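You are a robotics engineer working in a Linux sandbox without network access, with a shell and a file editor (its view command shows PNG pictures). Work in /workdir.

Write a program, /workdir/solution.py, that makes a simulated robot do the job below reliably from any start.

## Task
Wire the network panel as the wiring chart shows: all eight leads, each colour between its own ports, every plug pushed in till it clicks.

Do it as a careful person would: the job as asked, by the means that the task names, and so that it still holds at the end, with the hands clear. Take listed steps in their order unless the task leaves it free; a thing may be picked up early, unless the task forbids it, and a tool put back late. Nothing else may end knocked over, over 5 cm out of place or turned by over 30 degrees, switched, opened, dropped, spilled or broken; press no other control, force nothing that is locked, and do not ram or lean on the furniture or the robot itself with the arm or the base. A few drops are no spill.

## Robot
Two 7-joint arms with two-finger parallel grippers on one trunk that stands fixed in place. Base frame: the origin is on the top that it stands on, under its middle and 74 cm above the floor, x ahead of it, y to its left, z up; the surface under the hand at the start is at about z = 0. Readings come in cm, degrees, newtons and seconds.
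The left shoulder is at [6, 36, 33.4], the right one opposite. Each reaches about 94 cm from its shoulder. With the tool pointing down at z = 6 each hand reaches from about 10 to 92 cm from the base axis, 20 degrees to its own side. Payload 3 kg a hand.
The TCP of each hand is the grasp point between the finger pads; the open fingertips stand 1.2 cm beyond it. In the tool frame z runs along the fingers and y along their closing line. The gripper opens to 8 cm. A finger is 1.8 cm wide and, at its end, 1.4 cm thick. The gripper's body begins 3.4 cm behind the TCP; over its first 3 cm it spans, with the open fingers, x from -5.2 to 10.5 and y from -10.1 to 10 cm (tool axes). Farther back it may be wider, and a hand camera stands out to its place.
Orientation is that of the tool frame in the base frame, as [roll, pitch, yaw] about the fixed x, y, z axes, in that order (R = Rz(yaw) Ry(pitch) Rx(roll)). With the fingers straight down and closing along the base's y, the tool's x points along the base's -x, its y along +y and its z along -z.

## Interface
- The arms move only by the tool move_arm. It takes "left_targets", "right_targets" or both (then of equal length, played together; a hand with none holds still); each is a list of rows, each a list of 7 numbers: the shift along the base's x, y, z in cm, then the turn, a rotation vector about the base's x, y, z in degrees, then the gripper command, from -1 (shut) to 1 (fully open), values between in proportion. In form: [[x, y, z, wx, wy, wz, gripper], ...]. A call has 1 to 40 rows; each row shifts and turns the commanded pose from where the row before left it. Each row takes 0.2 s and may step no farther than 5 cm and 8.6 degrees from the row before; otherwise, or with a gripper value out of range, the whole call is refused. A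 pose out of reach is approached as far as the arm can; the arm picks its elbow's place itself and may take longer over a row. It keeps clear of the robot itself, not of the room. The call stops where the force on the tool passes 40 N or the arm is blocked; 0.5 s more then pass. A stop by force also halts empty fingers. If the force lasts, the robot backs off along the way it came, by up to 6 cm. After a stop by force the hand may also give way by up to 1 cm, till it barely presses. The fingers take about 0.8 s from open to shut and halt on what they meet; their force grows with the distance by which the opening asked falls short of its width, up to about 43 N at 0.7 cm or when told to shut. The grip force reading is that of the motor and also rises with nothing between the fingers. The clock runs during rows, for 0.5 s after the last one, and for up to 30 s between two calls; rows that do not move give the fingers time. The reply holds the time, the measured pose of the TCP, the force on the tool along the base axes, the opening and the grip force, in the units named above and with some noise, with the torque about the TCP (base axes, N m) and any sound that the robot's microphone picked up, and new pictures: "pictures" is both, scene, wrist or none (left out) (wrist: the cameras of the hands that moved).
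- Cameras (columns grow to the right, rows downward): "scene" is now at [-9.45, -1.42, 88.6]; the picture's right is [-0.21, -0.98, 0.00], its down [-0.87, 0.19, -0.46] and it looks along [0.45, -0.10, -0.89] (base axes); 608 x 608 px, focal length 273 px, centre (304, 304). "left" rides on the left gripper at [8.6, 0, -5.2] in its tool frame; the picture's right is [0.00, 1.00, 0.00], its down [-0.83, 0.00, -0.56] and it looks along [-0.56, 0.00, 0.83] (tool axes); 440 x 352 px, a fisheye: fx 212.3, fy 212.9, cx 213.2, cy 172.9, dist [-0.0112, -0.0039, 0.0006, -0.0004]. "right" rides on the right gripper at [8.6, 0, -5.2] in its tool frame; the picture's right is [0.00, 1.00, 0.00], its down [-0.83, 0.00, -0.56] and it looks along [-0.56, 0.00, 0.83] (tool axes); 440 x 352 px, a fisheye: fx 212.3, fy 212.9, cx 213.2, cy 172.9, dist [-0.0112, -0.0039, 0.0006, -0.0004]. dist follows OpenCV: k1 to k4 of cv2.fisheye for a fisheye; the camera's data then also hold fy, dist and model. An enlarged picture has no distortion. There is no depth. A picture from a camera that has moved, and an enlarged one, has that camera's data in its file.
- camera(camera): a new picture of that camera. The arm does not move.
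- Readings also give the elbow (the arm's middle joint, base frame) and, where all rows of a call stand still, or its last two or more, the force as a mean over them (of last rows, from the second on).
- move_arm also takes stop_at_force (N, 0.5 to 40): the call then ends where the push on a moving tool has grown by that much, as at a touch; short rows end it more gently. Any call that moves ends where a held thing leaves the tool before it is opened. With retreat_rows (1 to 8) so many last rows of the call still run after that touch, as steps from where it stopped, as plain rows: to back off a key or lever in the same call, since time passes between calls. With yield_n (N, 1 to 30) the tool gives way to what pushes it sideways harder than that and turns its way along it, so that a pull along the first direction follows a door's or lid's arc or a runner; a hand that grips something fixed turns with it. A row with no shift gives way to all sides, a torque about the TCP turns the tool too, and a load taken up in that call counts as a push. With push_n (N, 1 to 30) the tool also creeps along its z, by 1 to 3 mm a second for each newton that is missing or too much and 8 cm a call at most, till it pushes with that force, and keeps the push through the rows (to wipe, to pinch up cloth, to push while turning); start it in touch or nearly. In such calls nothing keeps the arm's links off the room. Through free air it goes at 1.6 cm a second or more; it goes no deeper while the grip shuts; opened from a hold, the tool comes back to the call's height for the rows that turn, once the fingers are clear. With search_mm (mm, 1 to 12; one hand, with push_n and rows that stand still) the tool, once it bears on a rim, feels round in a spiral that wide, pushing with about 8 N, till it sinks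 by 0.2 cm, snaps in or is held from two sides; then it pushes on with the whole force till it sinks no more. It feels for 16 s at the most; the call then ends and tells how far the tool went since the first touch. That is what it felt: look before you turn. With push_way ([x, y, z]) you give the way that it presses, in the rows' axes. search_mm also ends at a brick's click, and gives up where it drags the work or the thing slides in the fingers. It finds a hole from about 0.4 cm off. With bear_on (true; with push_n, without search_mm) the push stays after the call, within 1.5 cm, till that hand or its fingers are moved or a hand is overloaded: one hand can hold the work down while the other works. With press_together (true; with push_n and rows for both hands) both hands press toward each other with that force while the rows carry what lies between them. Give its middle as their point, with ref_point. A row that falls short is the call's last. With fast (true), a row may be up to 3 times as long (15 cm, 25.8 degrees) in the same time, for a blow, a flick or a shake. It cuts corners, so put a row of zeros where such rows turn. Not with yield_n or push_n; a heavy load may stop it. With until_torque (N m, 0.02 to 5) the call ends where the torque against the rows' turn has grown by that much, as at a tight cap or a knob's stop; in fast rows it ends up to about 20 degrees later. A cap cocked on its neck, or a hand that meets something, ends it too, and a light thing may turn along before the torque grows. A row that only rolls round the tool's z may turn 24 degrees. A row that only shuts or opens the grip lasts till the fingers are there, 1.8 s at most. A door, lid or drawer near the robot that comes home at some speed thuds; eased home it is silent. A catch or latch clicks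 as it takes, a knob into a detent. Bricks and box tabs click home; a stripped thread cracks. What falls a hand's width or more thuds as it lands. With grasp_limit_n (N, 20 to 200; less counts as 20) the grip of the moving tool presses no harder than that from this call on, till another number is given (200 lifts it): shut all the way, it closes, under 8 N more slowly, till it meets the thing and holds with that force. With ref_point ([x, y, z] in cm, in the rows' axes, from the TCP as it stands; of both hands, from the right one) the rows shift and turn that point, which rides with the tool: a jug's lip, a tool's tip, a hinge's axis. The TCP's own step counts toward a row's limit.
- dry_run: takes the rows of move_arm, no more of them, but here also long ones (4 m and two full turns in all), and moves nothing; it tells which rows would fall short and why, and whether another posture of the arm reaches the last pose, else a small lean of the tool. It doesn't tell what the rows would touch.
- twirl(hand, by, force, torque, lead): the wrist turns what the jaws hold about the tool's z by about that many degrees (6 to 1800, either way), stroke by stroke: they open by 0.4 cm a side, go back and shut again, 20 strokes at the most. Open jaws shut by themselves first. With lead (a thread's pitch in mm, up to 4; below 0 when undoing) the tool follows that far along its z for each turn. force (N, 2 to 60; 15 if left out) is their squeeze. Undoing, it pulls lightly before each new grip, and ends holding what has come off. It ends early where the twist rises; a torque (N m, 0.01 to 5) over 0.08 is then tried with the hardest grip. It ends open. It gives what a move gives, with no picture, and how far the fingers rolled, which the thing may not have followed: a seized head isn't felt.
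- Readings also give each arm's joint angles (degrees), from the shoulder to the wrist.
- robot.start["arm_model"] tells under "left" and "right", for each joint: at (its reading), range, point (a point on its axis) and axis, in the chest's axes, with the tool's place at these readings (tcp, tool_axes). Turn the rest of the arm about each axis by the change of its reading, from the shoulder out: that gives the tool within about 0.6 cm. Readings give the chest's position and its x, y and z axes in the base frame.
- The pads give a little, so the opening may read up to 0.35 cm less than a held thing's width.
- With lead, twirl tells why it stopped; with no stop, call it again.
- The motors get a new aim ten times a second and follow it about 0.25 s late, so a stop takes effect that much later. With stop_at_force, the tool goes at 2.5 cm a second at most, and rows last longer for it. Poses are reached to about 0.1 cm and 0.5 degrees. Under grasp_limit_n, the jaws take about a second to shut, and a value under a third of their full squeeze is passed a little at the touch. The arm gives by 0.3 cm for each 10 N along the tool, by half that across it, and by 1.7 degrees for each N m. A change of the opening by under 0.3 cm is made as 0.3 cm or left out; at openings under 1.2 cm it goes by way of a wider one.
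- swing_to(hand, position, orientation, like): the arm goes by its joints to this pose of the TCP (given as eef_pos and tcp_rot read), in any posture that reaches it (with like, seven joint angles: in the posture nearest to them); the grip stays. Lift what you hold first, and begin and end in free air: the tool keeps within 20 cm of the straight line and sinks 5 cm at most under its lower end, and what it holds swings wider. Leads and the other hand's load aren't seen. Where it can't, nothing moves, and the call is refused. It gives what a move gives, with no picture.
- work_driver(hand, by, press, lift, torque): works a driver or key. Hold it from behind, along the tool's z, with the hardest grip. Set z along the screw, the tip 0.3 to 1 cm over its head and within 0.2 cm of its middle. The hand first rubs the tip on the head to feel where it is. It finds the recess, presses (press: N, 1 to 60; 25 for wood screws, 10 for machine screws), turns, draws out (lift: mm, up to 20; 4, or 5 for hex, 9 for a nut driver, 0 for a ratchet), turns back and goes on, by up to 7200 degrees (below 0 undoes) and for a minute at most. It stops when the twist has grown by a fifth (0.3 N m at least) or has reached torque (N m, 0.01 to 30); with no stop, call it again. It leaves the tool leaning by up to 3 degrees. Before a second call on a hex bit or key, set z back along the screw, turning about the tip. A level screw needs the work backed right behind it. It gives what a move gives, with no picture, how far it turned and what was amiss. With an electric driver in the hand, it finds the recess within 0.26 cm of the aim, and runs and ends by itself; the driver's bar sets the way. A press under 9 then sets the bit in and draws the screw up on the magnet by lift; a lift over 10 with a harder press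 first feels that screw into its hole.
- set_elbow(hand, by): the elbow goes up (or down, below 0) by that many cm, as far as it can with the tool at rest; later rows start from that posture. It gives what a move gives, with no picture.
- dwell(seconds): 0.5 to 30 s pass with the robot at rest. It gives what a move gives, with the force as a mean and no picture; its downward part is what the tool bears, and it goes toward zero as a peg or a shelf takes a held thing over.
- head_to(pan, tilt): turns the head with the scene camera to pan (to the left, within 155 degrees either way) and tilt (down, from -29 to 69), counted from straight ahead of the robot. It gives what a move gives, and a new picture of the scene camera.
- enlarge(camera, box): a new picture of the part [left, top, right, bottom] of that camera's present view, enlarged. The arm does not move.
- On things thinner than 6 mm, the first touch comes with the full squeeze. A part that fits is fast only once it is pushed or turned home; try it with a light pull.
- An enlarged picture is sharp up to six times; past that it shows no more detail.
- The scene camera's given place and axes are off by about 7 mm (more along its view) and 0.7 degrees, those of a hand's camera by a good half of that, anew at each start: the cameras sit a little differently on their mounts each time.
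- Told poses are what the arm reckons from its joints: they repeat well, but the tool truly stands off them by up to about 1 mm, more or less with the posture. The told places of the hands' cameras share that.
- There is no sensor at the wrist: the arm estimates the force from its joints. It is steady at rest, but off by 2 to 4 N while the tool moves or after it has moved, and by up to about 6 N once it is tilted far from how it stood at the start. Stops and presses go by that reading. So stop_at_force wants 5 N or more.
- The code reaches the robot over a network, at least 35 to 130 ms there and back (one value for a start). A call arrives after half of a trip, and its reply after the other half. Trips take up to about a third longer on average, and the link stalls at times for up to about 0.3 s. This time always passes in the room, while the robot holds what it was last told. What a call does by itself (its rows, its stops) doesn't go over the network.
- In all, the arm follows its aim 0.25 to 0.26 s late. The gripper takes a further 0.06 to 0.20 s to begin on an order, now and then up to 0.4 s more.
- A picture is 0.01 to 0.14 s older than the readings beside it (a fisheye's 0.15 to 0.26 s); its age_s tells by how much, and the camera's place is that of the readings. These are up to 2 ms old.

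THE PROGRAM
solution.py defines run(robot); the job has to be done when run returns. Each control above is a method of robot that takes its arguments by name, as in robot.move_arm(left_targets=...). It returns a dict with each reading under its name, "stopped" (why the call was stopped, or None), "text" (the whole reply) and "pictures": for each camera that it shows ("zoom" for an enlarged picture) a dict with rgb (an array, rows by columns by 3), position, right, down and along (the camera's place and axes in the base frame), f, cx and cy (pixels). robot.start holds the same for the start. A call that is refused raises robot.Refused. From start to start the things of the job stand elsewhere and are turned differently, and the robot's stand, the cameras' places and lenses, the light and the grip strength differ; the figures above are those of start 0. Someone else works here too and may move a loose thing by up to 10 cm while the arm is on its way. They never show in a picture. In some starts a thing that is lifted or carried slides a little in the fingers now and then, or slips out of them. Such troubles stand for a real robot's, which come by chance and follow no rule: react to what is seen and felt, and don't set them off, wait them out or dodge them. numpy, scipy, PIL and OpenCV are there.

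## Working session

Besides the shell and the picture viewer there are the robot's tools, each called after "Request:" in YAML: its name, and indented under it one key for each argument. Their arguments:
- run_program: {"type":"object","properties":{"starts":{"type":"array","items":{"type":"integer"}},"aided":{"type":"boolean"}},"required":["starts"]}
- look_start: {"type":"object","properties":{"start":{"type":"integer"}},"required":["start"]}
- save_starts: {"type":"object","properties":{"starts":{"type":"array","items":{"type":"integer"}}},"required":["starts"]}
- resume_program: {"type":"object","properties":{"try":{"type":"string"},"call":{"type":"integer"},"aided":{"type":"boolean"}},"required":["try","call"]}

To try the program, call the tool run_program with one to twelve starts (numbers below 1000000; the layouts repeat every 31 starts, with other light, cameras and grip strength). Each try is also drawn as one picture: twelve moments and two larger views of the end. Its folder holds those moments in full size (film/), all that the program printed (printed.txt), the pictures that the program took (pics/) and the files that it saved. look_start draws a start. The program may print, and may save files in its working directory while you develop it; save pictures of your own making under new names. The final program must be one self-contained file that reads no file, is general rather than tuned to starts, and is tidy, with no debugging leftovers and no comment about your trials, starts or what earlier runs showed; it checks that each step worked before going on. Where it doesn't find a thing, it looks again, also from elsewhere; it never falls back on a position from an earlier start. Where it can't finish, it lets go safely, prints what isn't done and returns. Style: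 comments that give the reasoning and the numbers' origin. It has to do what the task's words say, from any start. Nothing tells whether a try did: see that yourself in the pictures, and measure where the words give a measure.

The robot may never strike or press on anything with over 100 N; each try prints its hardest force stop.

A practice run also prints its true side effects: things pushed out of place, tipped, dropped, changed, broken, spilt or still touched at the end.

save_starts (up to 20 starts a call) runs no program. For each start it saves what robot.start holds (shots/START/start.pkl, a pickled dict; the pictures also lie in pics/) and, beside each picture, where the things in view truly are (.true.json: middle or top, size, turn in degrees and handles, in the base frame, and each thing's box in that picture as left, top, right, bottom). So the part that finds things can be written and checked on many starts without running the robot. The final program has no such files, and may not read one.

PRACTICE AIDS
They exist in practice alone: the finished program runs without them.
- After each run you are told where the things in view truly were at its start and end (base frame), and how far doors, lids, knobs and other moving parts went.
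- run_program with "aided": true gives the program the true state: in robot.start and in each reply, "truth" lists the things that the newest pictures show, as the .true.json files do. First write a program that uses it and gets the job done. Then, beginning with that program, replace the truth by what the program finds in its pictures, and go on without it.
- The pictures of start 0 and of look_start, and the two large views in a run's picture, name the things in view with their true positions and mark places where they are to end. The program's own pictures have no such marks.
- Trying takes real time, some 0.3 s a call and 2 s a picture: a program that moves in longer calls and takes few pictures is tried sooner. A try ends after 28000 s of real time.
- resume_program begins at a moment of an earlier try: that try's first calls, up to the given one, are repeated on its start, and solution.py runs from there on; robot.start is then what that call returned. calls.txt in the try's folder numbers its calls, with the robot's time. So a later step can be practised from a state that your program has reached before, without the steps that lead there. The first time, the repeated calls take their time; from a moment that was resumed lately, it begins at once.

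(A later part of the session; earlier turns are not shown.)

```bash
cd /workdir; cat src/c_plug.py src/d_table.py
```

```text
# ---------------------------------------------------------------- seeing plugs

# A plug's frame: origin in the middle of the body's front face, z toward the tip,
# y between the faces that are gripped. Sizes: the body's (x, y), then the metal tip's (x, y, length).
BODY_LENGTH, BOOT_LENGTH = 2.6, 0.9
PLUGS = {"lan": ((1.3, 1.5), (0.8, 1.17, 1.3)),
         "lan across": ((1.5, 1.3), (1.17, 0.8, 1.3)),  # the same plug, held by its broad faces
         "usb": ((1.0, 1.6), (0.45, 1.2, 0.9)),
         "power": ((1.2, 1.2), (0.55, 0.55, 0.95))}
KIND = {"white": "usb", "yellow": "lan", "green": "lan", "blue": "lan", "black": "power"}


def plug_parts(kind):
    """The corners of three convex solids: body, boot and tip."""
    def ring(x, y, z, radius):  # a rectangle with rounded corners; a circle where they meet
        a = np.radians(np.arange(7.5, 360, 15))
        c, s = np.cos(a), np.sin(a)
        return np.column_stack([np.sign(c) * (x / 2 - radius) + radius * c,
                                np.sign(s) * (y / 2 - radius) + radius * s, 0 * a + z])

    def section(x, y, z, inset, radius):
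        x, y = x - 2 * inset, y - 2 * inset
        return ring(x, y, z, x / 2 if kind == "power" else max(radius - inset, 0.005))
    (x, y), (tip_x, tip_y, tip_z) = PLUGS[kind]
    fillet = [(0, 0.1), (0.03, 0.03), (0.1, 0)]
    body = [section(x, y, z, inset, 0.1) for d, inset in fillet for z in (-d, d - BODY_LENGTH)]
    boot = [ring(0.75, 0.75, -BODY_LENGTH, 0.375), ring(0.5, 0.5, -BODY_LENGTH - BOOT_LENGTH, 0.25)]
    tip = [section(tip_x, tip_y, z, inset, 0) for z, inset in ((0, 0), (tip_z - 0.2, 0), (tip_z, 0.08))]
    return [np.vstack(part) for part in (body, boot, tip)]


PARTS = {kind: plug_parts(kind) for kind in PLUGS}


def likeness(rgb, colour):
    """From 0 to 1, how much each pixel looks like a lead of that colour rather than the wooden table."""
    r, g, b = cv2.GaussianBlur(rgb.astype(np.float32), (0, 0), 0.8).transpose(2, 0, 1)
    total = r + g + b + 25
    level = total / np.percentile(total, 65)  # the cameras set their exposure anew for each picture

    def ramp(value, low, high):
        return np.clip((value - low) / (high - low), 0, 1)
    if colour == "yellow":
        return ramp((np.minimum(r, g) - b) / total, 0.16, 0.26)
    if colour == "green":
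        return ramp((g - np.maximum(r, b)) / total, 0.03, 0.18)
    if colour == "blue":
        return ramp((b - np.maximum(r, g)) / total, 0.05, 0.22)
    if colour == "white":
        return ramp((np.maximum(r, g) - b) / total, 0.17, 0.08) * ramp((b - r) / total, 0.2, 0.1) * ramp(level, 0.6, 0.9)
    # Black plastic shines, so it is told by its lack of colour: wood stays red in the shade.
    redness = (r - b) / (total + 30)
    wood = np.clip(np.percentile(redness, 65), 0.17, 0.3)
    return ramp(redness / wood, 0.65, 0.35) * ramp(level, 1.0, 0.7) * ramp((np.maximum(g, b) - r) / total, 0.15, 0.08)


def hull_of(view, points):
    """The points' outline in a view: their indices in order, and their pixels."""
    pixels = view.project(points).astype(np.float32)
    order = cv2.convexHull(pixels, returnPoints=False).ravel()
    return order, pixels[order]


def is_inside(polygon, pixels, margin):
    """Which pixels lie in a convex outline (as from hull_of), or within `margin` of it."""
    along = np.roll(polygon, -1, 0) - polygon
    outward = np.column_stack([along[:, 1], -along[:, 0]]) / (np.linalg.norm(along, axis=1)[:, None] + 1e-9)
    return (((pixels[:, None] - polygon) * outward).sum(2) < margin).all(1)


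def outline(view, kind, plug):
    """Points on a plug's silhouette (in its frame), their outward normals in the view, and which are the tip's."""
    hulls = [hull_of(view, plug.outward(part)) for part in PARTS[kind]]
    per_cm = view.f / np.linalg.norm(plug.p - view.camera.p)
    points, normals, on_tip = [], [], []
    for index, (part, (order, polygon)) in enumerate(zip(PARTS[kind], hulls)):
        along = np.roll(polygon, -1, 0) - polygon
        lengths = np.linalg.norm(along, axis=1) + 1e-9
        ends = np.cumsum(lengths)
        at = np.arange(0, ends[-1], 0.1 * per_cm)
        edge = np.searchsorted(ends, at)
        share = (1 - (ends[edge] - at) / lengths[edge])[:, None]
        corners = part[order]
        p = corners[edge] * (1 - share) + np.roll(corners, -1, 0)[edge] * share
        # Body and boot have one colour, and the body hides the tip's root.
        keep = ~is_inside(hulls[1 if index == 0 else 0][1], view.project(plug.outward(p)), 0.08 * per_cm)
        if index == 1:
            keep &= p[:, 2] > 0.05 - BODY_LENGTH - BOOT_LENGTH  # the cord goes on from there
        points.append(p[keep])
        normals.append((np.column_stack([along[:, 1], -along[:, 0]]) / lengths[:, None])[edge][keep])
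        on_tip.append(np.full(keep.sum(), index == 2))
    return np.vstack(points), np.vstack(normals), np.concatenate(on_tip)


class Sight:
    """A view, prepared for fitting a plug of one colour."""

    def __init__(self, view, colour, kind):
        self.view, self.kind = view, kind
        # The square root evens out the contrast between dark and bright parts.
        self.tone = np.sqrt(cv2.GaussianBlur(view.rgb.astype(np.float32), (0, 0), 0.85) / 255)
        self.slopes = [cv2.Sobel(self.tone, cv2.CV_32F, *order) / 8 for order in ((1, 0), (0, 1))]
        self.like = likeness(view.rgb, colour)
        if colour == "black":  # beyond the table much else lacks colour, but from the side a black lead is darker
            grey = self.tone.mean(2)
            self.like = (0.3 + 0.7 * self.like) * np.clip((0.8 - grey / np.percentile(grey, 65)) / 0.3, 0, 1)

    def edginess(self, points, normals):
        """From 0 to 1, how far an edge runs across these normals at each row of points; a faint one counts almost in full."""
        across = np.linalg.norm(sum(self.view.sample(slope, points) * normals[:, k, None] for k, slope in enumerate(self.slopes)), axis=2)
        return (across / (across + 0.015)).mean(1)

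    def edges(self, plug, reach):
        """Seeks the plug's edge across its predicted outline, up to `reach` either way.

        Returns the outline's points and normals, the pixels found, their weights, the pixels per cm and which are the tip's."""
        points, normals, on_tip = outline(self.view, self.kind, plug)
        pixels = self.view.project(plug.outward(points))
        per_cm = self.view.f / np.linalg.norm(plug.p - self.view.camera.p)
        stride = max(reach * per_cm / 10, 0.35)
        steps = np.arange(-16, 17) * stride
        uv = (pixels[:, None] + normals[:, None] * steps[:, None]).astype(np.float32)
        like, tone = (cv2.remap(image, uv[..., 0], uv[..., 1], cv2.INTER_LINEAR, borderMode=cv2.BORDER_REPLICATE)
                      for image in (self.like, self.tone))

        def drop(profile, width):  # the mean of `width` samples inside less that of as many outside
            return sum(profile[:, 5 - k:28 - k] - profile[:, 5 + k:28 + k] for k in range(1, width + 1)) / width
        contrast = np.linalg.norm(drop(tone, 2), axis=2)
        # An edge counts in full where the plug's colour ends at it. The metal tip mirrors
        # its surroundings, so its edges are taken by contrast alone, and only from close by.
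        leaving = np.clip(drop(like, 5), 0, 1)
        trust = np.where(on_tip[:, None], 0.3 * (reach < 0.1), leaving + 0.15 * (reach < 0.1))
        strength = contrast * trust * np.exp(-0.5 * (np.arange(-11, 12) / 10) ** 2)
        best, row = strength[:, 1:-1].argmax(1) + 1, np.arange(len(points))
        a, b, c = (contrast[row, best + k] for k in (-1, 0, 1))
        shift = (best - 11 + np.clip(0.5 * (a - c) / np.minimum(a - 2 * b + c, -1e-6), -1, 1)) * stride
        weights = np.minimum(strength[row, best] / 0.06, 1) * self.view.holds(pixels, 3)
        return points, normals, pixels + normals * shift[:, None], weights, per_cm, on_tip


def fit_plug(sights, guess):
    """Moves a plug's frame till its outline lies on the edges in all views.

    Returns the frame, the share of the outline of body and boot that lies on an edge, how well
    the tip's outline does, and how far the plug seems to have moved between the views."""
    # The unknowns, with how far each may be off: three shifts and three turns in the plug's
    # axes, how much blur has thinned it, and for each view a shift across the line of sight.
    spread = np.array([1, 1, 1, 15, 15, 30, 0.03] + [0.1] * 2 * len(sights))
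    x = np.zeros(len(spread))

    def placed(x):
        return [guess.nudged(x).shifted(sight.view.camera.R[:, :2] @ shift) for sight, shift in zip(sights, x[7:].reshape(-1, 2))]

    def misses(x):
        return np.concatenate([((sight.view.project(plug.outward(points)) - pixels) * normals).sum(1) / per_cm - x[6]
                               for sight, plug, (points, normals, pixels, _, per_cm, _) in zip(sights, placed(x), found)])
    for reach in (0.4, 0.25, 0.15, 0.08, 0.05):
        found = [sight.edges(plug, reach) for sight, plug in zip(sights, placed(x))]
        weights, scale = np.concatenate([f[3] for f in found]), reach / 3
        for _ in range(3):  # Gauss-Newton steps that give less weight to stray edges
            miss = misses(x)
            slopes = np.column_stack([(misses(x + d) - miss) / 0.01 for d in 0.01 * np.eye(len(x))])
            w = weights / (1 + (miss / scale) ** 2) / (3 * scale) ** 2
            x = x - np.linalg.solve(slopes.T * w @ slopes + np.diag(spread ** -2), slopes.T @ (w * miss) + x / spread ** 2)
    body = (weights * np.exp(-(misses(x) / 0.035) ** 2))[~np.concatenate([f[5] for f in found])].mean()
    tips = [sight.edginess(plug.outward(points[None, on_tip]), normals[on_tip])
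            for sight, plug, (points, normals, *_, on_tip) in zip(sights, placed(x), found) if on_tip.any()]
    return guess.nudged(x), float(body), float(np.mean(tips or 0)), float(abs(x[7:]).max())


def fit_held(sight, guess):
    """A plug's frame in the fingers, where colour is no help, and how well its outline then lies on edges.

    The pads leave it free only to slide and tilt in their own plane. The camera looks along
    that plane, so one of the shifts shows only in the plug's size and the tilt hardly at all."""
    points, normals, _ = outline(sight.view, sight.kind, guess)
    points = points * (0.98 if sight.kind == "power" else 0.99)  # the rounded edges mirror what lies behind them

    def best_of(middle, half_sizes, pitches):
        axes = [m + np.arange(-h, h + 1e-6, pitch) for m, h, pitch in zip(middle, half_sizes, pitches)]
        shifts = np.stack(np.meshgrid(*axes), -1).reshape(-1, 3)
        scores = sight.edginess(guess.outward(points + shifts[:, None]), normals)
        return shifts[scores.argmax()], float(scores.max())
    shift, _ = best_of((-0.2, 0, 0), (0.9, 0.15, 1.2), (0.1, 0.03, 0.04))
    shift, quality = best_of(shift, (0.12, 0.02, 0.04), (0.02, 0.01, 0.01))
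    return guess.nudged([*shift, 0, 0, 0]), quality


def locate_plug(sights, middle, half_sizes):
    """The frame, but for its twist, of the plug that hangs within a box about `middle`, and how well it shows: 0 to 1."""
    axes = [np.arange(-half, half + 0.01, 0.25) for half in half_sizes]
    places = middle + np.stack(np.meshgrid(*axes, indexing="ij"), -1).reshape(len(axes[0]), -1, 3)
    # A cord with a kink tilts its plug by up to 40 degrees.
    tilts = [about_z(a) @ turn([tilt, 0, 0]) @ about_z(-a) @ tool_frame(0)
             for tilt, pitch in ((0, 360), (18, 60), (36, 30)) for a in range(0, 360, pitch)]
    plugs = [Pose(middle, R).nudged([0, 0, BODY_LENGTH / 2, 0, 0, 0]) for R in tilts]
    totals, per_cm, half = 0, 12, 36  # the pictures are shrunk to 12 pixels a cm
    for sight in sights:
        view = sight.view
        scale = per_cm * np.linalg.norm(middle - view.camera.p) / view.f
        like = cv2.resize(sight.like, None, fx=scale, fy=scale, interpolation=cv2.INTER_AREA)
        pixels = np.float32((view.project(places) + 0.5) * scale - 0.5)
        scores = []
        for plug in plugs:  # all kinds are about as thick as the round one
            outlines = [(hull_of(view, plug.outward(part))[1] - view.project(middle)) * scale for part in PARTS["power"][:2]]
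            body, boot = (cv2.fillConvexPoly(np.zeros((2 * half + 1,) * 2, np.float32), np.int32(o + half + 0.5), 1)
                          for o in outlines)
            inside = np.maximum(body, boot)
            around = (cv2.dilate(body, np.ones((15, 15))) - cv2.dilate(body, np.ones((5, 5)))) * (1 - inside)
            match = cv2.filter2D(like, -1, inside / inside.sum() - around / around.sum(), borderType=cv2.BORDER_CONSTANT)
            scores.append(cv2.remap(np.maximum(match, 0), pixels[..., 0], pixels[..., 1], cv2.INTER_LINEAR))
        totals = totals + np.array(scores)
    tilt, *place = np.unravel_index(totals.argmax(), totals.shape)
    return plugs[tilt].shifted(places[tuple(place)] - middle), float(totals.max()) / len(sights)


def trace_cord(sights, plug):
    """Points along the first 9 cm of the cord, from a plug's boot on: the smooth course that most views show."""
    ridges = []
    for sight in sights:  # what has the lead's colour and is too thin to be anything else
        per_cm = sight.view.f / np.linalg.norm(plug.p - sight.view.camera.p)
        disc = cv2.getStructuringElement(cv2.MORPH_ELLIPSE, (int(0.55 * per_cm) * 2 + 1,) * 2)
        thin = sight.like - 0.7 * cv2.morphologyEx(sight.like, cv2.MORPH_OPEN, disc)
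        ridges.append(cv2.GaussianBlur(thin, (0, 0), 0.12 * per_cm))
    bends = np.array([(a, b, 0) for a in range(-24, 25, 6) for b in range(-24, 25, 6)])  # degrees in a step of 0.6 cm
    turns = np.array([turn(bend) for bend in bends])
    boot = plug.nudged([0, 0, -BODY_LENGTH - BOOT_LENGTH, 0, 0, 0])
    courses, axes, totals = boot.p[None, None], boot.R[None], np.zeros(1)
    for _ in range(15):  # each of the best courses so far is tried with each bend; it should lead upward
        turned = axes[:, None] @ turns
        ends = courses[:, -1:] - 0.6 * turned[..., 2]
        seen = np.mean([np.sqrt(sight.view.sample(ridge, ends) + 0.05) for sight, ridge in zip(sights, ridges)], axis=0)
        scores = totals[:, None] + seen - 2e-4 * (bends ** 2).sum(1) - 0.4 * turned[..., 2, 2]
        best = np.unravel_index(np.argsort(-scores.ravel())[:300], scores.shape)
        courses, axes, totals = np.hstack([courses[best[0]], ends[best][:, None]]), turned[best], scores[best]
    return courses[0, 1:]


# ---------------------------------------------------------------- seeing what lies on the table

CORD = 0.45  # a cord's thickness
CHART_HALF_WIDTH, CHART_HEIGHT, CHART_SLOPE = 21.4, 26.5, 60


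class Probe:
    """Takes means of a level picture over boxes, each given in cm from every one of the chosen pixels."""

    def __init__(self, image, chosen, per_cm):
        self.image, self.pixels, self.per_cm = image, np.argwhere(chosen)[:30000], per_cm

    def mean(self, heading, along, across):
        counts = [int(np.clip(abs(b - a) / 0.2, 2, 16)) for a, b in (along, across)]
        u, v = np.meshgrid(*(a + (b - a) * (np.arange(n) + 0.5) / n for (a, b), n in zip((along, across), counts)))
        offsets = np.column_stack([u.ravel(), v.ravel()]) @ about_z(heading)[:2, :2].T * self.per_cm
        rows, columns = (np.float32(self.pixels[:, k, None]) + np.float32(offsets[:, k]) for k in (0, 1))
        return cv2.remap(self.image, columns, rows, cv2.INTER_LINEAR, borderMode=cv2.BORDER_REPLICATE).mean(1)

    def sides(self, heading, along, inner, outer):
        """The means over a box to the left and its twin to the right."""
        return np.array([self.mean(heading, along, (side * inner, side * outer)) for side in (1, -1)])


def find_chart(view, panel):
    """The frame of the chart's foot, by the lower edge and corners of the pale sheet behind the panel; or None."""
    per_cm, half = 4, CHART_HALF_WIDTH
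    grid = level_grid(Pose(panel.p * [1, 1, 0], panel.R), (16.5, 45), (-45, 45), per_cm)
    pale = np.log(view.sample(view.rgb, grid)[..., 2].astype(np.float32) + 20)  # paper has over twice the wood's blue
    probe = Probe(pale, np.roll(pale, -2, 0) - np.roll(pale, 2, 0) > 0.2, per_cm)
    best_score, best = 0.4, None
    for yaw in range(-15, 16) if len(probe.pixels) else ():
        edge = probe.sides(yaw, (0, 0.6), 0, half) - probe.sides(yaw, (-0.6, 0), 0, half)
        corners = probe.sides(yaw, (0, 2), half - 1, half) - probe.sides(yaw, (0, 2), half, half + 1)
        scores = (edge + 0.6 * corners).mean(0)
        if scores.max() > best_score:
            best_score, best = scores.max(), Pose(grid[tuple(probe.pixels[scores.argmax()])], panel.R @ about_z(yaw))
    # A wooden lip hides the foot, which lies 1 cm before the edge that shows.
    return best and best.nudged([-1.0, 0, 0, 0, 0, 0])


def lying_scores(probe, kind, heading):
    """About 1 on a plug lying with its tip toward `heading`; with no kind, on a stretch of cord that runs that way."""
    if kind is None:  # the fingers need the room on both sides
        halves = [probe.mean(heading, part, (-0.15, 0.15)) for part in ((-1.2, 0), (0, 1.2))]
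        return np.min(halves, axis=0) - probe.sides(heading, (-1.2, 1.2), 0.5, 2.2).sum(0)
    half, front = PLUGS[kind][0][1] / 2, BODY_LENGTH / 2
    # A cord, however it lies, leaves one of the body's four quarters empty. Boot and cord tell the rear from the tip.
    body = np.min([probe.sides(heading, part, 0.15, half - 0.05) for part in ((-front, 0), (0, front))], axis=(0, 1))
    beside = probe.sides(heading, (-front - 1.2, front), half + 0.2, half + 0.7).mean(0)
    rear = probe.mean(heading, (-3.2, -front), (-CORD / 2, CORD / 2)) - probe.mean(heading, (front + 0.8, 3.6), (-0.4, 0.4))
    return 0.8 * (body - 1.3 * beside) + 0.2 * rear


def lying_spots(view, colour, kind, grid, allowed):
    """Where on a level grid a plug (or, with no kind, a cord) of that colour lies, best first.

    Each spot is (score, crowding, pose): the second tells how much of the room for the fingers
    on either side is taken by leads, and the pose has its x along the plug toward the tip."""
    per_cm = round(1 / np.linalg.norm(grid[1, 0] - grid[0, 0]))
    like = view.sample(likeness(view.rgb, colour), grid)
    narrow, wide = (cv2.blur(like, (round(cm * per_cm),) * 2) for cm in (0.9 if kind else 0.3, 5))
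    chosen = allowed & (narrow > (0.65 if kind else 0.45)) & (wide < 0.55)
    if not chosen.any():
        return []
    probe = Probe(like, chosen, per_cm)
    clutter = Probe(view.sample(np.max([likeness(view.rgb, other) for other in KIND], axis=0), grid), chosen, per_cm)
    headings = np.arange(-180, 180, 6) if kind else np.arange(-90, 90, 6)
    scores = np.array([lying_scores(probe, kind, heading) for heading in headings])
    best, points, spots = scores.max(0), grid[tuple(probe.pixels.T)], []
    while len(spots) < 24 and best.max() > 0.3:
        i = best.argmax()
        heading = headings[scores[:, i].argmax()]
        crowded = clutter.sides(heading, (-1.3, 1.3), 1.0, 2.4)[:, i].sum()
        spots.append((float(best[i]), float(crowded), Pose(points[i], about_z(heading))))
        best[np.linalg.norm(points - points[i], axis=1) < 2.4] = 0
    return spots
```

```bash
cd /workdir; sed -n 1,400p src/e_job.py
```

```text
# ---------------------------------------------------------------- the hand's shape, and how it holds a plug

# Points on the hand behind its fingers, in the tool frame: the body's edges, the camera, the block opposite, the wrist.
HAND_POINTS = np.array(
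    [(sign * x, y, z) for x, z in ((1.3, -3.4), (2, -4.5), (2.9, -10.5)) for sign in (1, -1) for y in range(-10, 11)]
    + [(x, y, z) for x, z in ((9.15, -4.85), (7.3, -6.1), (10.8, -6.8), (-5.2, -4.4)) for y in (-1.2, 0, 1.2)]
    + [about_z(a) @ [5, 0, z] for z in (-12, -19, -26) for a in range(0, 360, 45)])
# What a held plug's cord has to pass, as boxes (middle, half sizes): that block, the palm, the body.
HAND_BOXES = np.array([[(-3.6, 0, -6.3), (1.6, 1.6, 1.9)], [(0, 0, -4), (1.4, 10, 0.6)], [(0, 0, -8), (2.3, 10, 3.5)]])
# The hand as balls (middle, radius), to keep it off the other one: body, wrist, block and camera, fingers.
HAND_BALLS = np.array([(0, y, -7, 3.6) for y in np.arange(-7.5, 8, 2.5)] + [(0, 0, z, 4.6) for z in range(-12, -28, -3)]
                      + [(x, 0, -6.5, 2) for x in (-3.5, 5, 9)] + [(0, y, -1, 2) for y in (-3, 0, 3)])

# A plug's frame in the tool frame. At 33 degrees to the fingers the cord misses the palm and the
# camera stays 1 cm above the panel; 2.05 cm behind the front face the fingertips stay 0.5 cm above it.
GRIP_ANGLE = 33
GRIP = Pose(np.zeros(3), turn([0, GRIP_ANGLE, 0])) @ Pose([-0.25, 0, 2.05], np.eye(3))


def backed(pose, distance):
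    return pose.shifted(-distance * pose.R[:, 2])


def raised(pose, height):
    return pose.shifted(max(height - pose.p[2], 0) * UP)


def leaning(pose, lean):
    return Pose(pose.p, tool_frame(heading_of(camera_side(pose)), lean))


def halfway(hand, a, b):
    """A pose between two others that leads the wrist round the way its last joint allows."""
    middle = (a.p + b.p) / 2
    return Pose(middle, tool_frame(bearing(hand, middle) + SIDE[hand] * (wrist_turn(hand, a) + wrist_turn(hand, b)) / 2))


def elbow_room(hand, tool):
    """How far the wrist stands out from the shoulder, seen from above. Under 29 cm the elbow cannot fold enough."""
    return np.linalg.norm((backed(tool, 20.7).p - SHOULDER[hand])[:2])


def with_elbow_room(hand, tool):
    """The pose itself or, close to the shoulder, one with the wrist pitched away from there."""
    poses = [Pose(tool.p + [pitch / 12, 0, 0], turn([0, pitch, 0]) @ tool.R) for pitch in range(0, 41, 10)]
    return next((pose for pose in poses if elbow_room(hand, pose) > 34), poses[-1])


def gap_between(tool, other):
    a, b = (pose.outward(HAND_BALLS[:, :3]) for pose in (tool, other))
    return (np.linalg.norm(a[:, None] - b, axis=2) - HAND_BALLS[:, 3] - HAND_BALLS[:, 3, None]).min()


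def gripped_width(kind):
    return PLUGS[kind][0][1] - 0.08  # the pads give a little


def is_cord(width):
    return 0.15 < width < 0.65


def crowding(tool, cord):
    """How far the hand would push a cord aside to have 0.2 cm of room."""
    beyond = abs(tool.inward(cord)[:, None] - HAND_BOXES[:, 0]) - HAND_BOXES[:, 1]
    gaps = np.linalg.norm(np.maximum(beyond, 0), axis=2) + np.minimum(beyond.max(2), 0)
    return max(CORD / 2 + 0.2 - gaps.min(), 0)


class Hold:
    """What a hand holds: a plug of some kind, or with none just any part of the lead."""

    def __init__(self, kind, width, grip=None, level=GRIP_ANGLE - 90, fit_to_plug=False):
        self.kind, self.width, self.fit_to_plug = kind, width, fit_to_plug
        self.grip = grip  # the plug's frame in the tool frame; None for one that was picked off the table
        self.level = level  # the hand's lean at which the plug lies level


def closing_lines(hand, kind, plug):
    """The lines along which the fingers can close on a hanging plug, each with the kind of hold that results."""
    lines = [unit(np.cross(plug.R[:, 2], about_z(SIDE[hand] * heading)[:, 0])) for heading in (90, 108, 126)]
    if kind == "power":
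        return [(kind, line) for line in lines]
    axes = {"usb": plug.R[:, 1]} if kind == "usb" else {"lan": plug.R[:, 1], "lan across": plug.R[:, 0]}
    return [(held, axis if axis @ lines[1] > 0 else -axis) for held, axis in axes.items()]


def plan_grips(hand, kind, seen, cord, holder):
    """Ways to grip a hanging plug, best first: how awkward each is (up to about 1: not at all), the hand's path and its hold.

    The block behind the fingers would push the cord, and with it the plug, ahead of it. Rolled by some 16
    degrees and coming in to one side, it passes beside the cord; the pads then right the plug.
    A hold at another angle or across is no use for plugging in, but lets the lead hang anew."""
    z, plans = seen.R[:, 2], []
    pivot = Pose([0, 0, -1.75], np.eye(3))  # the pads' middle; the plug gives way to them by a millimetre or two
    for (held, y), flatter in itertools.product(closing_lines(hand, kind, seen), (0, 15, 30)):
        plug, outward = Pose(seen.p, np.column_stack([np.cross(y, z), y, z])), unit(np.cross(UP, y))
        hold = Hold(held, gripped_width(held), Pose(np.zeros(3), turn([0, flatter, 0])) @ GRIP,
                    GRIP_ANGLE + flatter - 90, fit_to_plug=held == kind and not flatter)
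        rolled = []
        for roll in range(-20, 21, 4) if hold.fit_to_plug else (-16, 0, 16):
            tool = plug @ pivot.nudged([-0.1, 0, 0.15, roll, 0, 0]) @ pivot.inverse() @ hold.grip.inverse()
            # Turned, leaning or rolled much farther than this, the arm meets the other one, the chart or the table.
            excess = [abs(wrap(SIDE[hand] * heading_of(outward) - 108)) - 32,
                      abs(np.degrees(np.arcsin(-tool.R[:, 2] @ outward)) - 42) - 22,
                      abs(np.degrees(np.arcsin(tool.R[2, 1]))) - 25, 8 * (4 - gap_between(tool, holder))]
            cost = (np.maximum(excess, 0) ** 2).sum() / 12 ** 2 + (roll / 23) ** 4 + 2 * crowding(tool, cord) ** 2
            cost += 0.25 * abs(outward[0]) + 4 * (not hold.fit_to_plug) + flatter / 30
            for entry in (-2.2, 0, 2.2):
                aside = tool.shifted(entry * y)
                ahead = max(crowding(aside.shifted(short * outward), cord) for short in (0, 1.5, 3))
                rolled.append((cost + 2 * ahead + 0.02 * abs(entry), [aside.shifted(6 * outward), aside, tool], hold))
        plans.append(min(rolled, key=lambda plan: plan[0]))
    return sorted(plans, key=lambda plan: plan[0])


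# ---------------------------------------------------------------- the job

# The chart, in the order of work. At a front port the hand's camera comes down on
# the rear port behind it, so each front port is filled before the one behind.
CHART = [("white", "THERMOSTAT USB", "ROUTER USB"), ("green", "ROUTER LAN 2", "LOCK HUB LAN"),
         ("yellow", "MODEM LAN", "ROUTER WAN"), ("blue", "ROUTER LAN 1", "DOORBELL LAN"),
         ("black", "SUPPLY B", "ROUTER POWER"), ("black", "SUPPLY C", "LOCK HUB POWER"),
         ("black", "SUPPLY A", "MODEM POWER"), ("black", "SUPPLY D", "DOORBELL POWER")]

PARK = {h: Pose([46, 52 * SIDE[h], 32], tool_frame(90 * SIDE[h])) for h in HANDS}  # out of the scene camera's way
TRAVEL = CHART_HEIGHT + 3.5  # above this height the fingers clear the chart
OVER_CORDS = 10  # a tip that high over the panel clears the arches of the leads that are plugged in
CARRY = 42  # and so does a lead that hangs from this height
# The height at which a plug hangs for each hand to take it. The stage lies
# close before the left shoulder: that arm has room well below it or well above it.
HANG = {"left": 6, "right": 16}
# From where each hand looks at that plug: its swing round the stage and its lean.
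STATIONS = {"left": ((10, 20), (-40, 20), (-30, 42)), "right": ((-40, 22), (40, 22), (25, 42))}
MOST_TROUBLES, MOST_ROUNDS = 10, 3  # for each lead
MOST_SECONDS = 5000  # six times what the job takes


class Trouble(Exception):
    """A step did not work; what to do next follows from what the hands still hold."""


class Wiring:
    """Wires one lead after the other.

    A plug lying on the table can only be gripped from above, which is of no use for plugging
    it in. So one hand lifts the lead, the other takes the plug that then hangs down, and the
    first lets go and takes its own plug as that hangs in turn. Each then plugs in its end."""

    def __init__(self, robot):
        self.rig = Rig(robot)
        self.random = np.random.default_rng(0)  # so that no try merely repeats one that failed
        self.panel = {}  # the panel's frame as each hand measures it
        self.holds, self.seated, self.pops = {}, set(), 0
        self.reach_on = dict.fromkeys(HANDS, 0.0)  # how much farther than seen each hand has to go for a hanging plug

    def go(self, paths, step=4.5, gently=False):
        if not self.rig.move(paths, step, gently):
            raise Trouble(self.rig.reply["stopped"] or "a hand fell short of its aim")

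    def park(self, hands):
        """Backs empty hands off whatever they were at and takes them out of the way."""
        rig, paths = self.rig, {}
        for hand in hands:
            if not rig.is_at(hand, PARK[hand]):
                clear = backed(rig.pose(hand), 9 if rig.pose(hand).p[2] < TRAVEL else 0)
                if min(gap_between(pose, rig.pose(OTHER[hand])) for pose in (clear, raised(clear, TRAVEL))) < 0.5:
                    clear = rig.pose(hand).shifted([0, 14 * SIDE[hand], 1.5])  # out from under the other hand
                above = raised(clear, TRAVEL).shifted([0, 7 * SIDE[hand] * (OTHER[hand] in self.holds), 0])
                paths[hand] = [clear, above, halfway(hand, above, PARK[hand]), PARK[hand]]
        if paths and not rig.move(paths):
            for hand in paths:  # a swing has to begin in free air
                rig.move({hand: [raised(rig.pose(hand), TRAVEL)]})
        for hand in hands:
            if rig.is_contorted(hand) or not rig.is_at(hand, PARK[hand]):
                rig.swing(hand, PARK[hand])

    # ------------------------------------------------------------ getting to know the place

    def survey(self):
        """Finds panel and chart, and calibrates the three cameras on the panel's ports."""
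        rig = self.rig
        self.park(HANDS)
        for _ in range(3):
            rough = find_panel(rig.look("scene", [35, 0, 0], 55))
            if rough is None:
                continue
            close = self.look_at_panel(rough)
            _, seen, agreeing = adjust([close], rough)
            if agreeing >= 8 and all(self.calibrate(hand, seen) for hand in HANDS):
                break
        else:
            raise Trouble("the panel was not found")
        panel = self.panel["left"]
        rig.gains["scene"] = rig.gains["scene"] * colour_gains([close], seen)
        error = close.told.inverse() @ panel @ seen.inverse() @ close.camera
        rig.camera_error["scene"] = np.append(error.p, turn_between(np.eye(3), error.R))
        self.table, self.bare = panel.p[2] - TOP, (self.look_at_panel(panel), panel)
        self.panel_offsets = {hand: panel.inverse() @ self.panel[hand] for hand in HANDS}
        self.chart = self.look_for_chart()
        if self.chart is None:
            raise Trouble("the chart was not found")

    def calibrate(self, hand, rough):
        rig, s, views = self.rig, SIDE[hand], []
        # Headings and leans far apart tell the camera's error from the panel's place.
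        for heading, lean, u, v, distance in [(150, -15, 8, 0, 25), (90, -5, 6, 8, 22), (0, 15, 6, 9, 21),
                                              (0, -22, 6, 0, 26), (0, 15, 6, -9, 21)]:
            point = rough.outward([u, s * v, 0])
            rig.move({hand: [rig.aimed_at(hand, point, distance, rough.R @ tool_frame(s * heading, lean))]})
            views.append(rig.look(hand, point, 13))
        self.park([hand])
        error, panel, agreeing = adjust(views, rough)
        if agreeing < 25:  # the five views show about 55
            return False
        rig.camera_error[hand], self.panel[hand] = error, panel
        rig.gains[hand] = rig.gains[hand] * colour_gains(views, panel)
        return True

    def look_at_panel(self, panel):
        return self.rig.look("scene", panel.outward([5, 0, 0]), 25)

    def look_for_chart(self):
        return find_chart(self.rig.look("scene", self.panel["left"].outward([22, 0, -TOP]), 38), self.panel["left"])

    def follow_panel(self):
        """Keeps track of the panel, which lies loose; returns the view that shows it, or None."""
        view = self.look_at_panel(self.panel["left"])
        now = refind_panel(view, self.panel["left"], *self.bare)
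        rough = None if now else find_panel(self.rig.look("scene", [35, 0, 0], 55))
        if rough:
            rough.p[2] = self.table + TOP
            view = self.look_at_panel(rough)
            now = refind_panel(view, rough, *self.bare)
        if now:
            self.panel = {hand: now @ self.panel_offsets[hand] for hand in HANDS}
            return view
        return None

    def inspect(self):
        """Checks that no plug has been pulled out again, which the microphone hears as a pop."""
        self.park(HANDS)
        view, popped = self.follow_panel(), self.rig.heard("pop") > self.pops
        self.chart, self.pops = self.look_for_chart() or self.chart, self.rig.heard("pop")
        for name in sorted(self.seated) if view else ():
            if emptiness(view, self.panel["left"], *self.bare, name) > (0.55 if popped else 0.85):
                print(f"the plug has come out of {name}")
                self.seated.remove(name)

    def ground(self, points, margin):
        """The height of the table, panel, plugged-in plugs, chart or wall under these points, or within `margin` of them."""
        u, v, _ = np.moveaxis(self.panel["left"].inward(points), -1, 0)
        height = np.where((abs(u - 4.5) < 10 + margin) & (abs(v) < 19 + margin), TOP, 0)
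        for name in self.seated:
            near = np.hypot(u - PORTS[name][0], v - PORTS[name][1]) < 0.75 + margin
            height = np.where(near, TOP + BODY_LENGTH + BOOT_LENGTH, height)
        behind, across, _ = np.moveaxis(self.chart.inward(points), -1, 0)
        sheet = np.minimum((behind + margin) * np.tan(np.radians(CHART_SLOPE)), CHART_HEIGHT)
        height = np.maximum(height, np.where(abs(across) < CHART_HALF_WIDTH + margin, sheet, 0))
        # The table reaches 70 cm ahead and 21 cm beyond the chart's foot at least; then a wall may rise.
        return np.where(points[..., 0] + margin > max(70, self.chart.p[0] + 21), 100, height)

    def is_clear(self, tool, margin):
        points = tool.outward(HAND_POINTS)
        return (points[:, 2] > self.ground(points, margin) + 0.3).all()

    # ------------------------------------------------------------ picking a lead off the table

    def spots(self, view, kind, middle, half, per_cm):
        """Plugs of the lead's colour (with no kind: stretches of its cord) on the free table around a point."""
        frame = Pose([*middle[:2], self.table + (0.6 if kind else 0.25)], np.eye(3))
        grid = level_grid(frame, (-half - 3, half + 3), (-half - 3, half + 3), per_cm)
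        # A place counts where neither it nor the line of sight to it meets the panel or the chart.
        toward = (view.camera.p - grid) / (view.camera.p[2] - grid[..., 2:])
        free = np.all([self.ground(grid + height * toward, 0.5) <= height for height in (0, 2.5, 6, 12, 24)], axis=0)
        inner = (abs(grid - frame.p).max(2) < half) & (abs(grid[..., 1] - self.bare[1].p[1]) < 58)  # the table is 130 wide
        return lying_spots(view, self.colour, kind, grid, free & inner & view.holds(view.project(grid), 25))

    def from_above(self, spot, kind, lean, skew):
        """The hand's pose that grips at a spot. Beside a plug the fingertips stay over any cord that lies there."""
        a = np.radians(abs(lean))
        gap = 0.45 if kind and not lean else 0.2
        height = self.table + gap + 1.2 * np.cos(a) + 0.9 * np.sin(a)
        return Pose([*spot.p[:2], height], tool_frame(heading_of(spot.R[:, 0]) + skew, lean))

    def approach(self, hand, tool):
        above = raised(leaning(tool, 0), TRAVEL)
        return [halfway(hand, self.rig.aim[hand], above), above, raised(tool, 10)]

    def way_to(self, spot, kind, skews):
        """A hand that can grip at this spot, with its lean and its skew to the lead; or None.

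        Upright, a hand reaches neither near its shoulder nor near the chart. Skewed, it keeps
        off the headings that its last joint can't take, and the pads then turn the plug."""
        if any(np.linalg.norm(spot.p[:2] - place) < 1.5 for place in self.failed):
            return None
        hands = sorted(HANDS, key=lambda h: -SIDE[h] * (spot.p[1] - self.panel[h].p[1]))
        for hand, skew, lean in itertools.product(hands, skews, (0, -25, 25)):
            tool = self.from_above(spot, kind, lean, skew)
            if (-15 < wrist_turn(hand, tool) < 285 and elbow_room(hand, tool) > 32 and self.is_clear(tool, 1.0)
                    and self.rig.reaches({hand: self.approach(hand, tool) + [tool]})):
                return hand, lean, skew
        return None

    def grip_lying(self, spot, kind, hand, lean, skew):
        """Looks again from close by, where a lead that was moved meanwhile is missed, and grips."""
        rig = self.rig
        self.failed.append(spot.p[:2])  # until it has worked
        rig.opening[hand] = (gripped_width(kind) + 1.2 if kind else 1.8) + 0.04 * abs(skew)
        self.go({hand: self.approach(hand, self.from_above(spot, kind, lean, skew))})
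        view, period = rig.look(hand, spot.p, 7), 360 if kind else 180

        def turned(other):
            return wrap(heading_of(other.R[:, 0]) - heading_of(spot.R[:, 0]), period)
        found = [(score - 0.05 * np.linalg.norm(other.p - spot.p), other)
                 for score, _, other in self.spots(view, kind, spot.p, 3.5, 10) if score > 0.5 and abs(turned(other)) < 50]
        if not found:
            raise Trouble("it does not lie where it seemed to")
        closer = max(found, key=lambda f: f[0])[1]
        tool = self.from_above(Pose(closer.p, about_z(turned(closer)) @ spot.R), kind, lean, skew)
        if not self.is_clear(tool, 0.5):
            raise Trouble("there is no room to grip it")
        self.go({hand: [raised(tool, 9), raised(tool, 4.2)]})
        rig.move({hand: [tool]}, step=0.25, stop_at_force=10)  # slowly, since a stop takes effect 0.25 s late
        if rig.pose(hand).p[2] > tool.p[2] + 1.3:  # any less, and the lead may lie as high, on another
            raise Trouble("the fingers came down on something")
        width = rig.grip(hand, 0)
        held = kind and min((k for k in PLUGS if k.startswith(kind)), key=lambda k: abs(gripped_width(k) - width))
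        if kind and abs(gripped_width(held) - width) > 0.2:
            held = None  # a plug that is wedged askew can still be laid down anew
        if not is_cord(width) and not 0.9 < width < 2.1:  # anything between is two cords
            raise Trouble(f"the fingers closed to {width} cm")
        self.holds[hand] = Hold(held, width, level=lean)
        self.failed.clear()

    def pick(self):
        """Grips a plug of the lead or, where none can be gripped, its cord."""
        rig, kind, panel = self.rig, KIND[self.colour], self.panel["left"]
        self.park(HANDS)
        middles = [np.array([40, panel.p[1] + 35 * side, 0]) for side in (1, -1)]
        views = [(rig.look("scene", middle, 29), middle) for middle in middles]
        plugs = [found for view, middle in views for found in self.spots(view, kind, middle, 30, 6)]
        least = max([0.5] + [0.7 * score for score, _, _ in plugs])

        def plug_merit(found):
            # By preference a plug with room beside it; the far one, from which the lead peels
            # off toward the robot; and one on the left, which clears the ground under the stage.
            score, crowded, spot = found
            return score - 0.6 * crowded + 0.008 * spot.p[0] + 0.003 * spot.p[1]
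        plugs = [spot for score, _, spot in sorted(plugs, key=plug_merit, reverse=True) if score >= least]
        for skews, spot in itertools.product([(0,), (15, -15, 30, -30)], plugs):
            way = self.way_to(spot, kind, skews)
            if way:
                return self.grip_lying(spot, kind, *way)

        def cord_merit(found):  # a clear stretch close to a plug is surest to belong to the loose lead
            score, crowded, spot = found
            return score - crowded - 0.03 * min([15] + [abs(np.linalg.norm(spot.p - plug.p) - 7) for plug in plugs])
        cords = [found for view, middle in views for found in self.spots(view, None, middle, 30, 6)]
        for _, _, spot in sorted(cords, key=cord_merit, reverse=True)[:12]:
            for either_way in (spot, spot.nudged([0, 0, 0, 0, 0, 180])):
                way = self.way_to(either_way, None, (0,))
                if way:
                    return self.grip_lying(either_way, None, *way)
        self.failed.clear()
        raise Trouble("no part of the lead lies where it can be gripped")

    def lift(self, hand):
        """Lifts the lead till it hangs free."""
        rig, hold = self.rig, self.holds[hand]
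        now = rig.pose(hand)
        top = raised(leaning(now, 12 if hold.grip or now.p[2] > 8 else 0), CARRY)
        paths = [[raised(now, 8), raised(now, 20), top]]
        if hold.grip is None and now.p[2] < 8:
            # With the plug's tip turned up, a lead that lies across this one slides off it.
            # Drawn back as it rises, it peels off the table instead of dragging over the others.
            tipped = leaning(now, max(hold.level - 35, -35))
            paths = [[raised(now, 5), raised(pose, 13).shifted(2 * back), raised(pose, 30).shifted(6 * back), top.shifted(8 * back)]
                     for back in (-camera_side(now) * (hold.kind is not None), 0) for pose in (tipped, now)] + paths
        path = next((path for path in paths if rig.reaches({hand: path})), paths[-1])
        if not rig.move({hand: path}, gently=True) and rig.reply["stopped"]:
            raise Trouble(rig.reply["stopped"])
        if rig.is_contorted(hand) or not rig.is_at(hand, path[-1]):
            upright = Pose(top.p, tool_frame(90 * SIDE[hand], 12))
            rig.swing(hand, upright if 34 < elbow_room(hand, upright) < 68 else raised(PARK[hand], CARRY))

    def lay_out(self, hand):
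        """Lays the held lead down beside the panel, drawn out to its length: a slack cord would stay standing in an arch."""
        rig, s, level = self.rig, SIDE[hand], max(self.holds[hand].level, -40)
        start = np.array([40, self.panel[hand].p[1] + 27 * s, self.table])
        for heading in s * np.linspace(self.random.uniform(42, 58), 75, 4):  # outward as far as the chart demands
            path = [Pose(start + about_z(heading) @ [on, 0, height], tool_frame(heading, share * level))
                    for on, height, share in ((0, 36, 0), (0, 31, 0), (14, 21, 0.5), (23, 8, 1), (27, 3.2, 1))]
            if all(self.is_clear(pose, 2) for pose in path):
                break
        self.lift(hand)
        self.go({hand: [halfway(hand, rig.aim[hand], raised(path[0], CARRY))] + path[:2]}, gently=True)
        self.go({hand: path[2:]}, step=2.5)
        del self.holds[hand]
```

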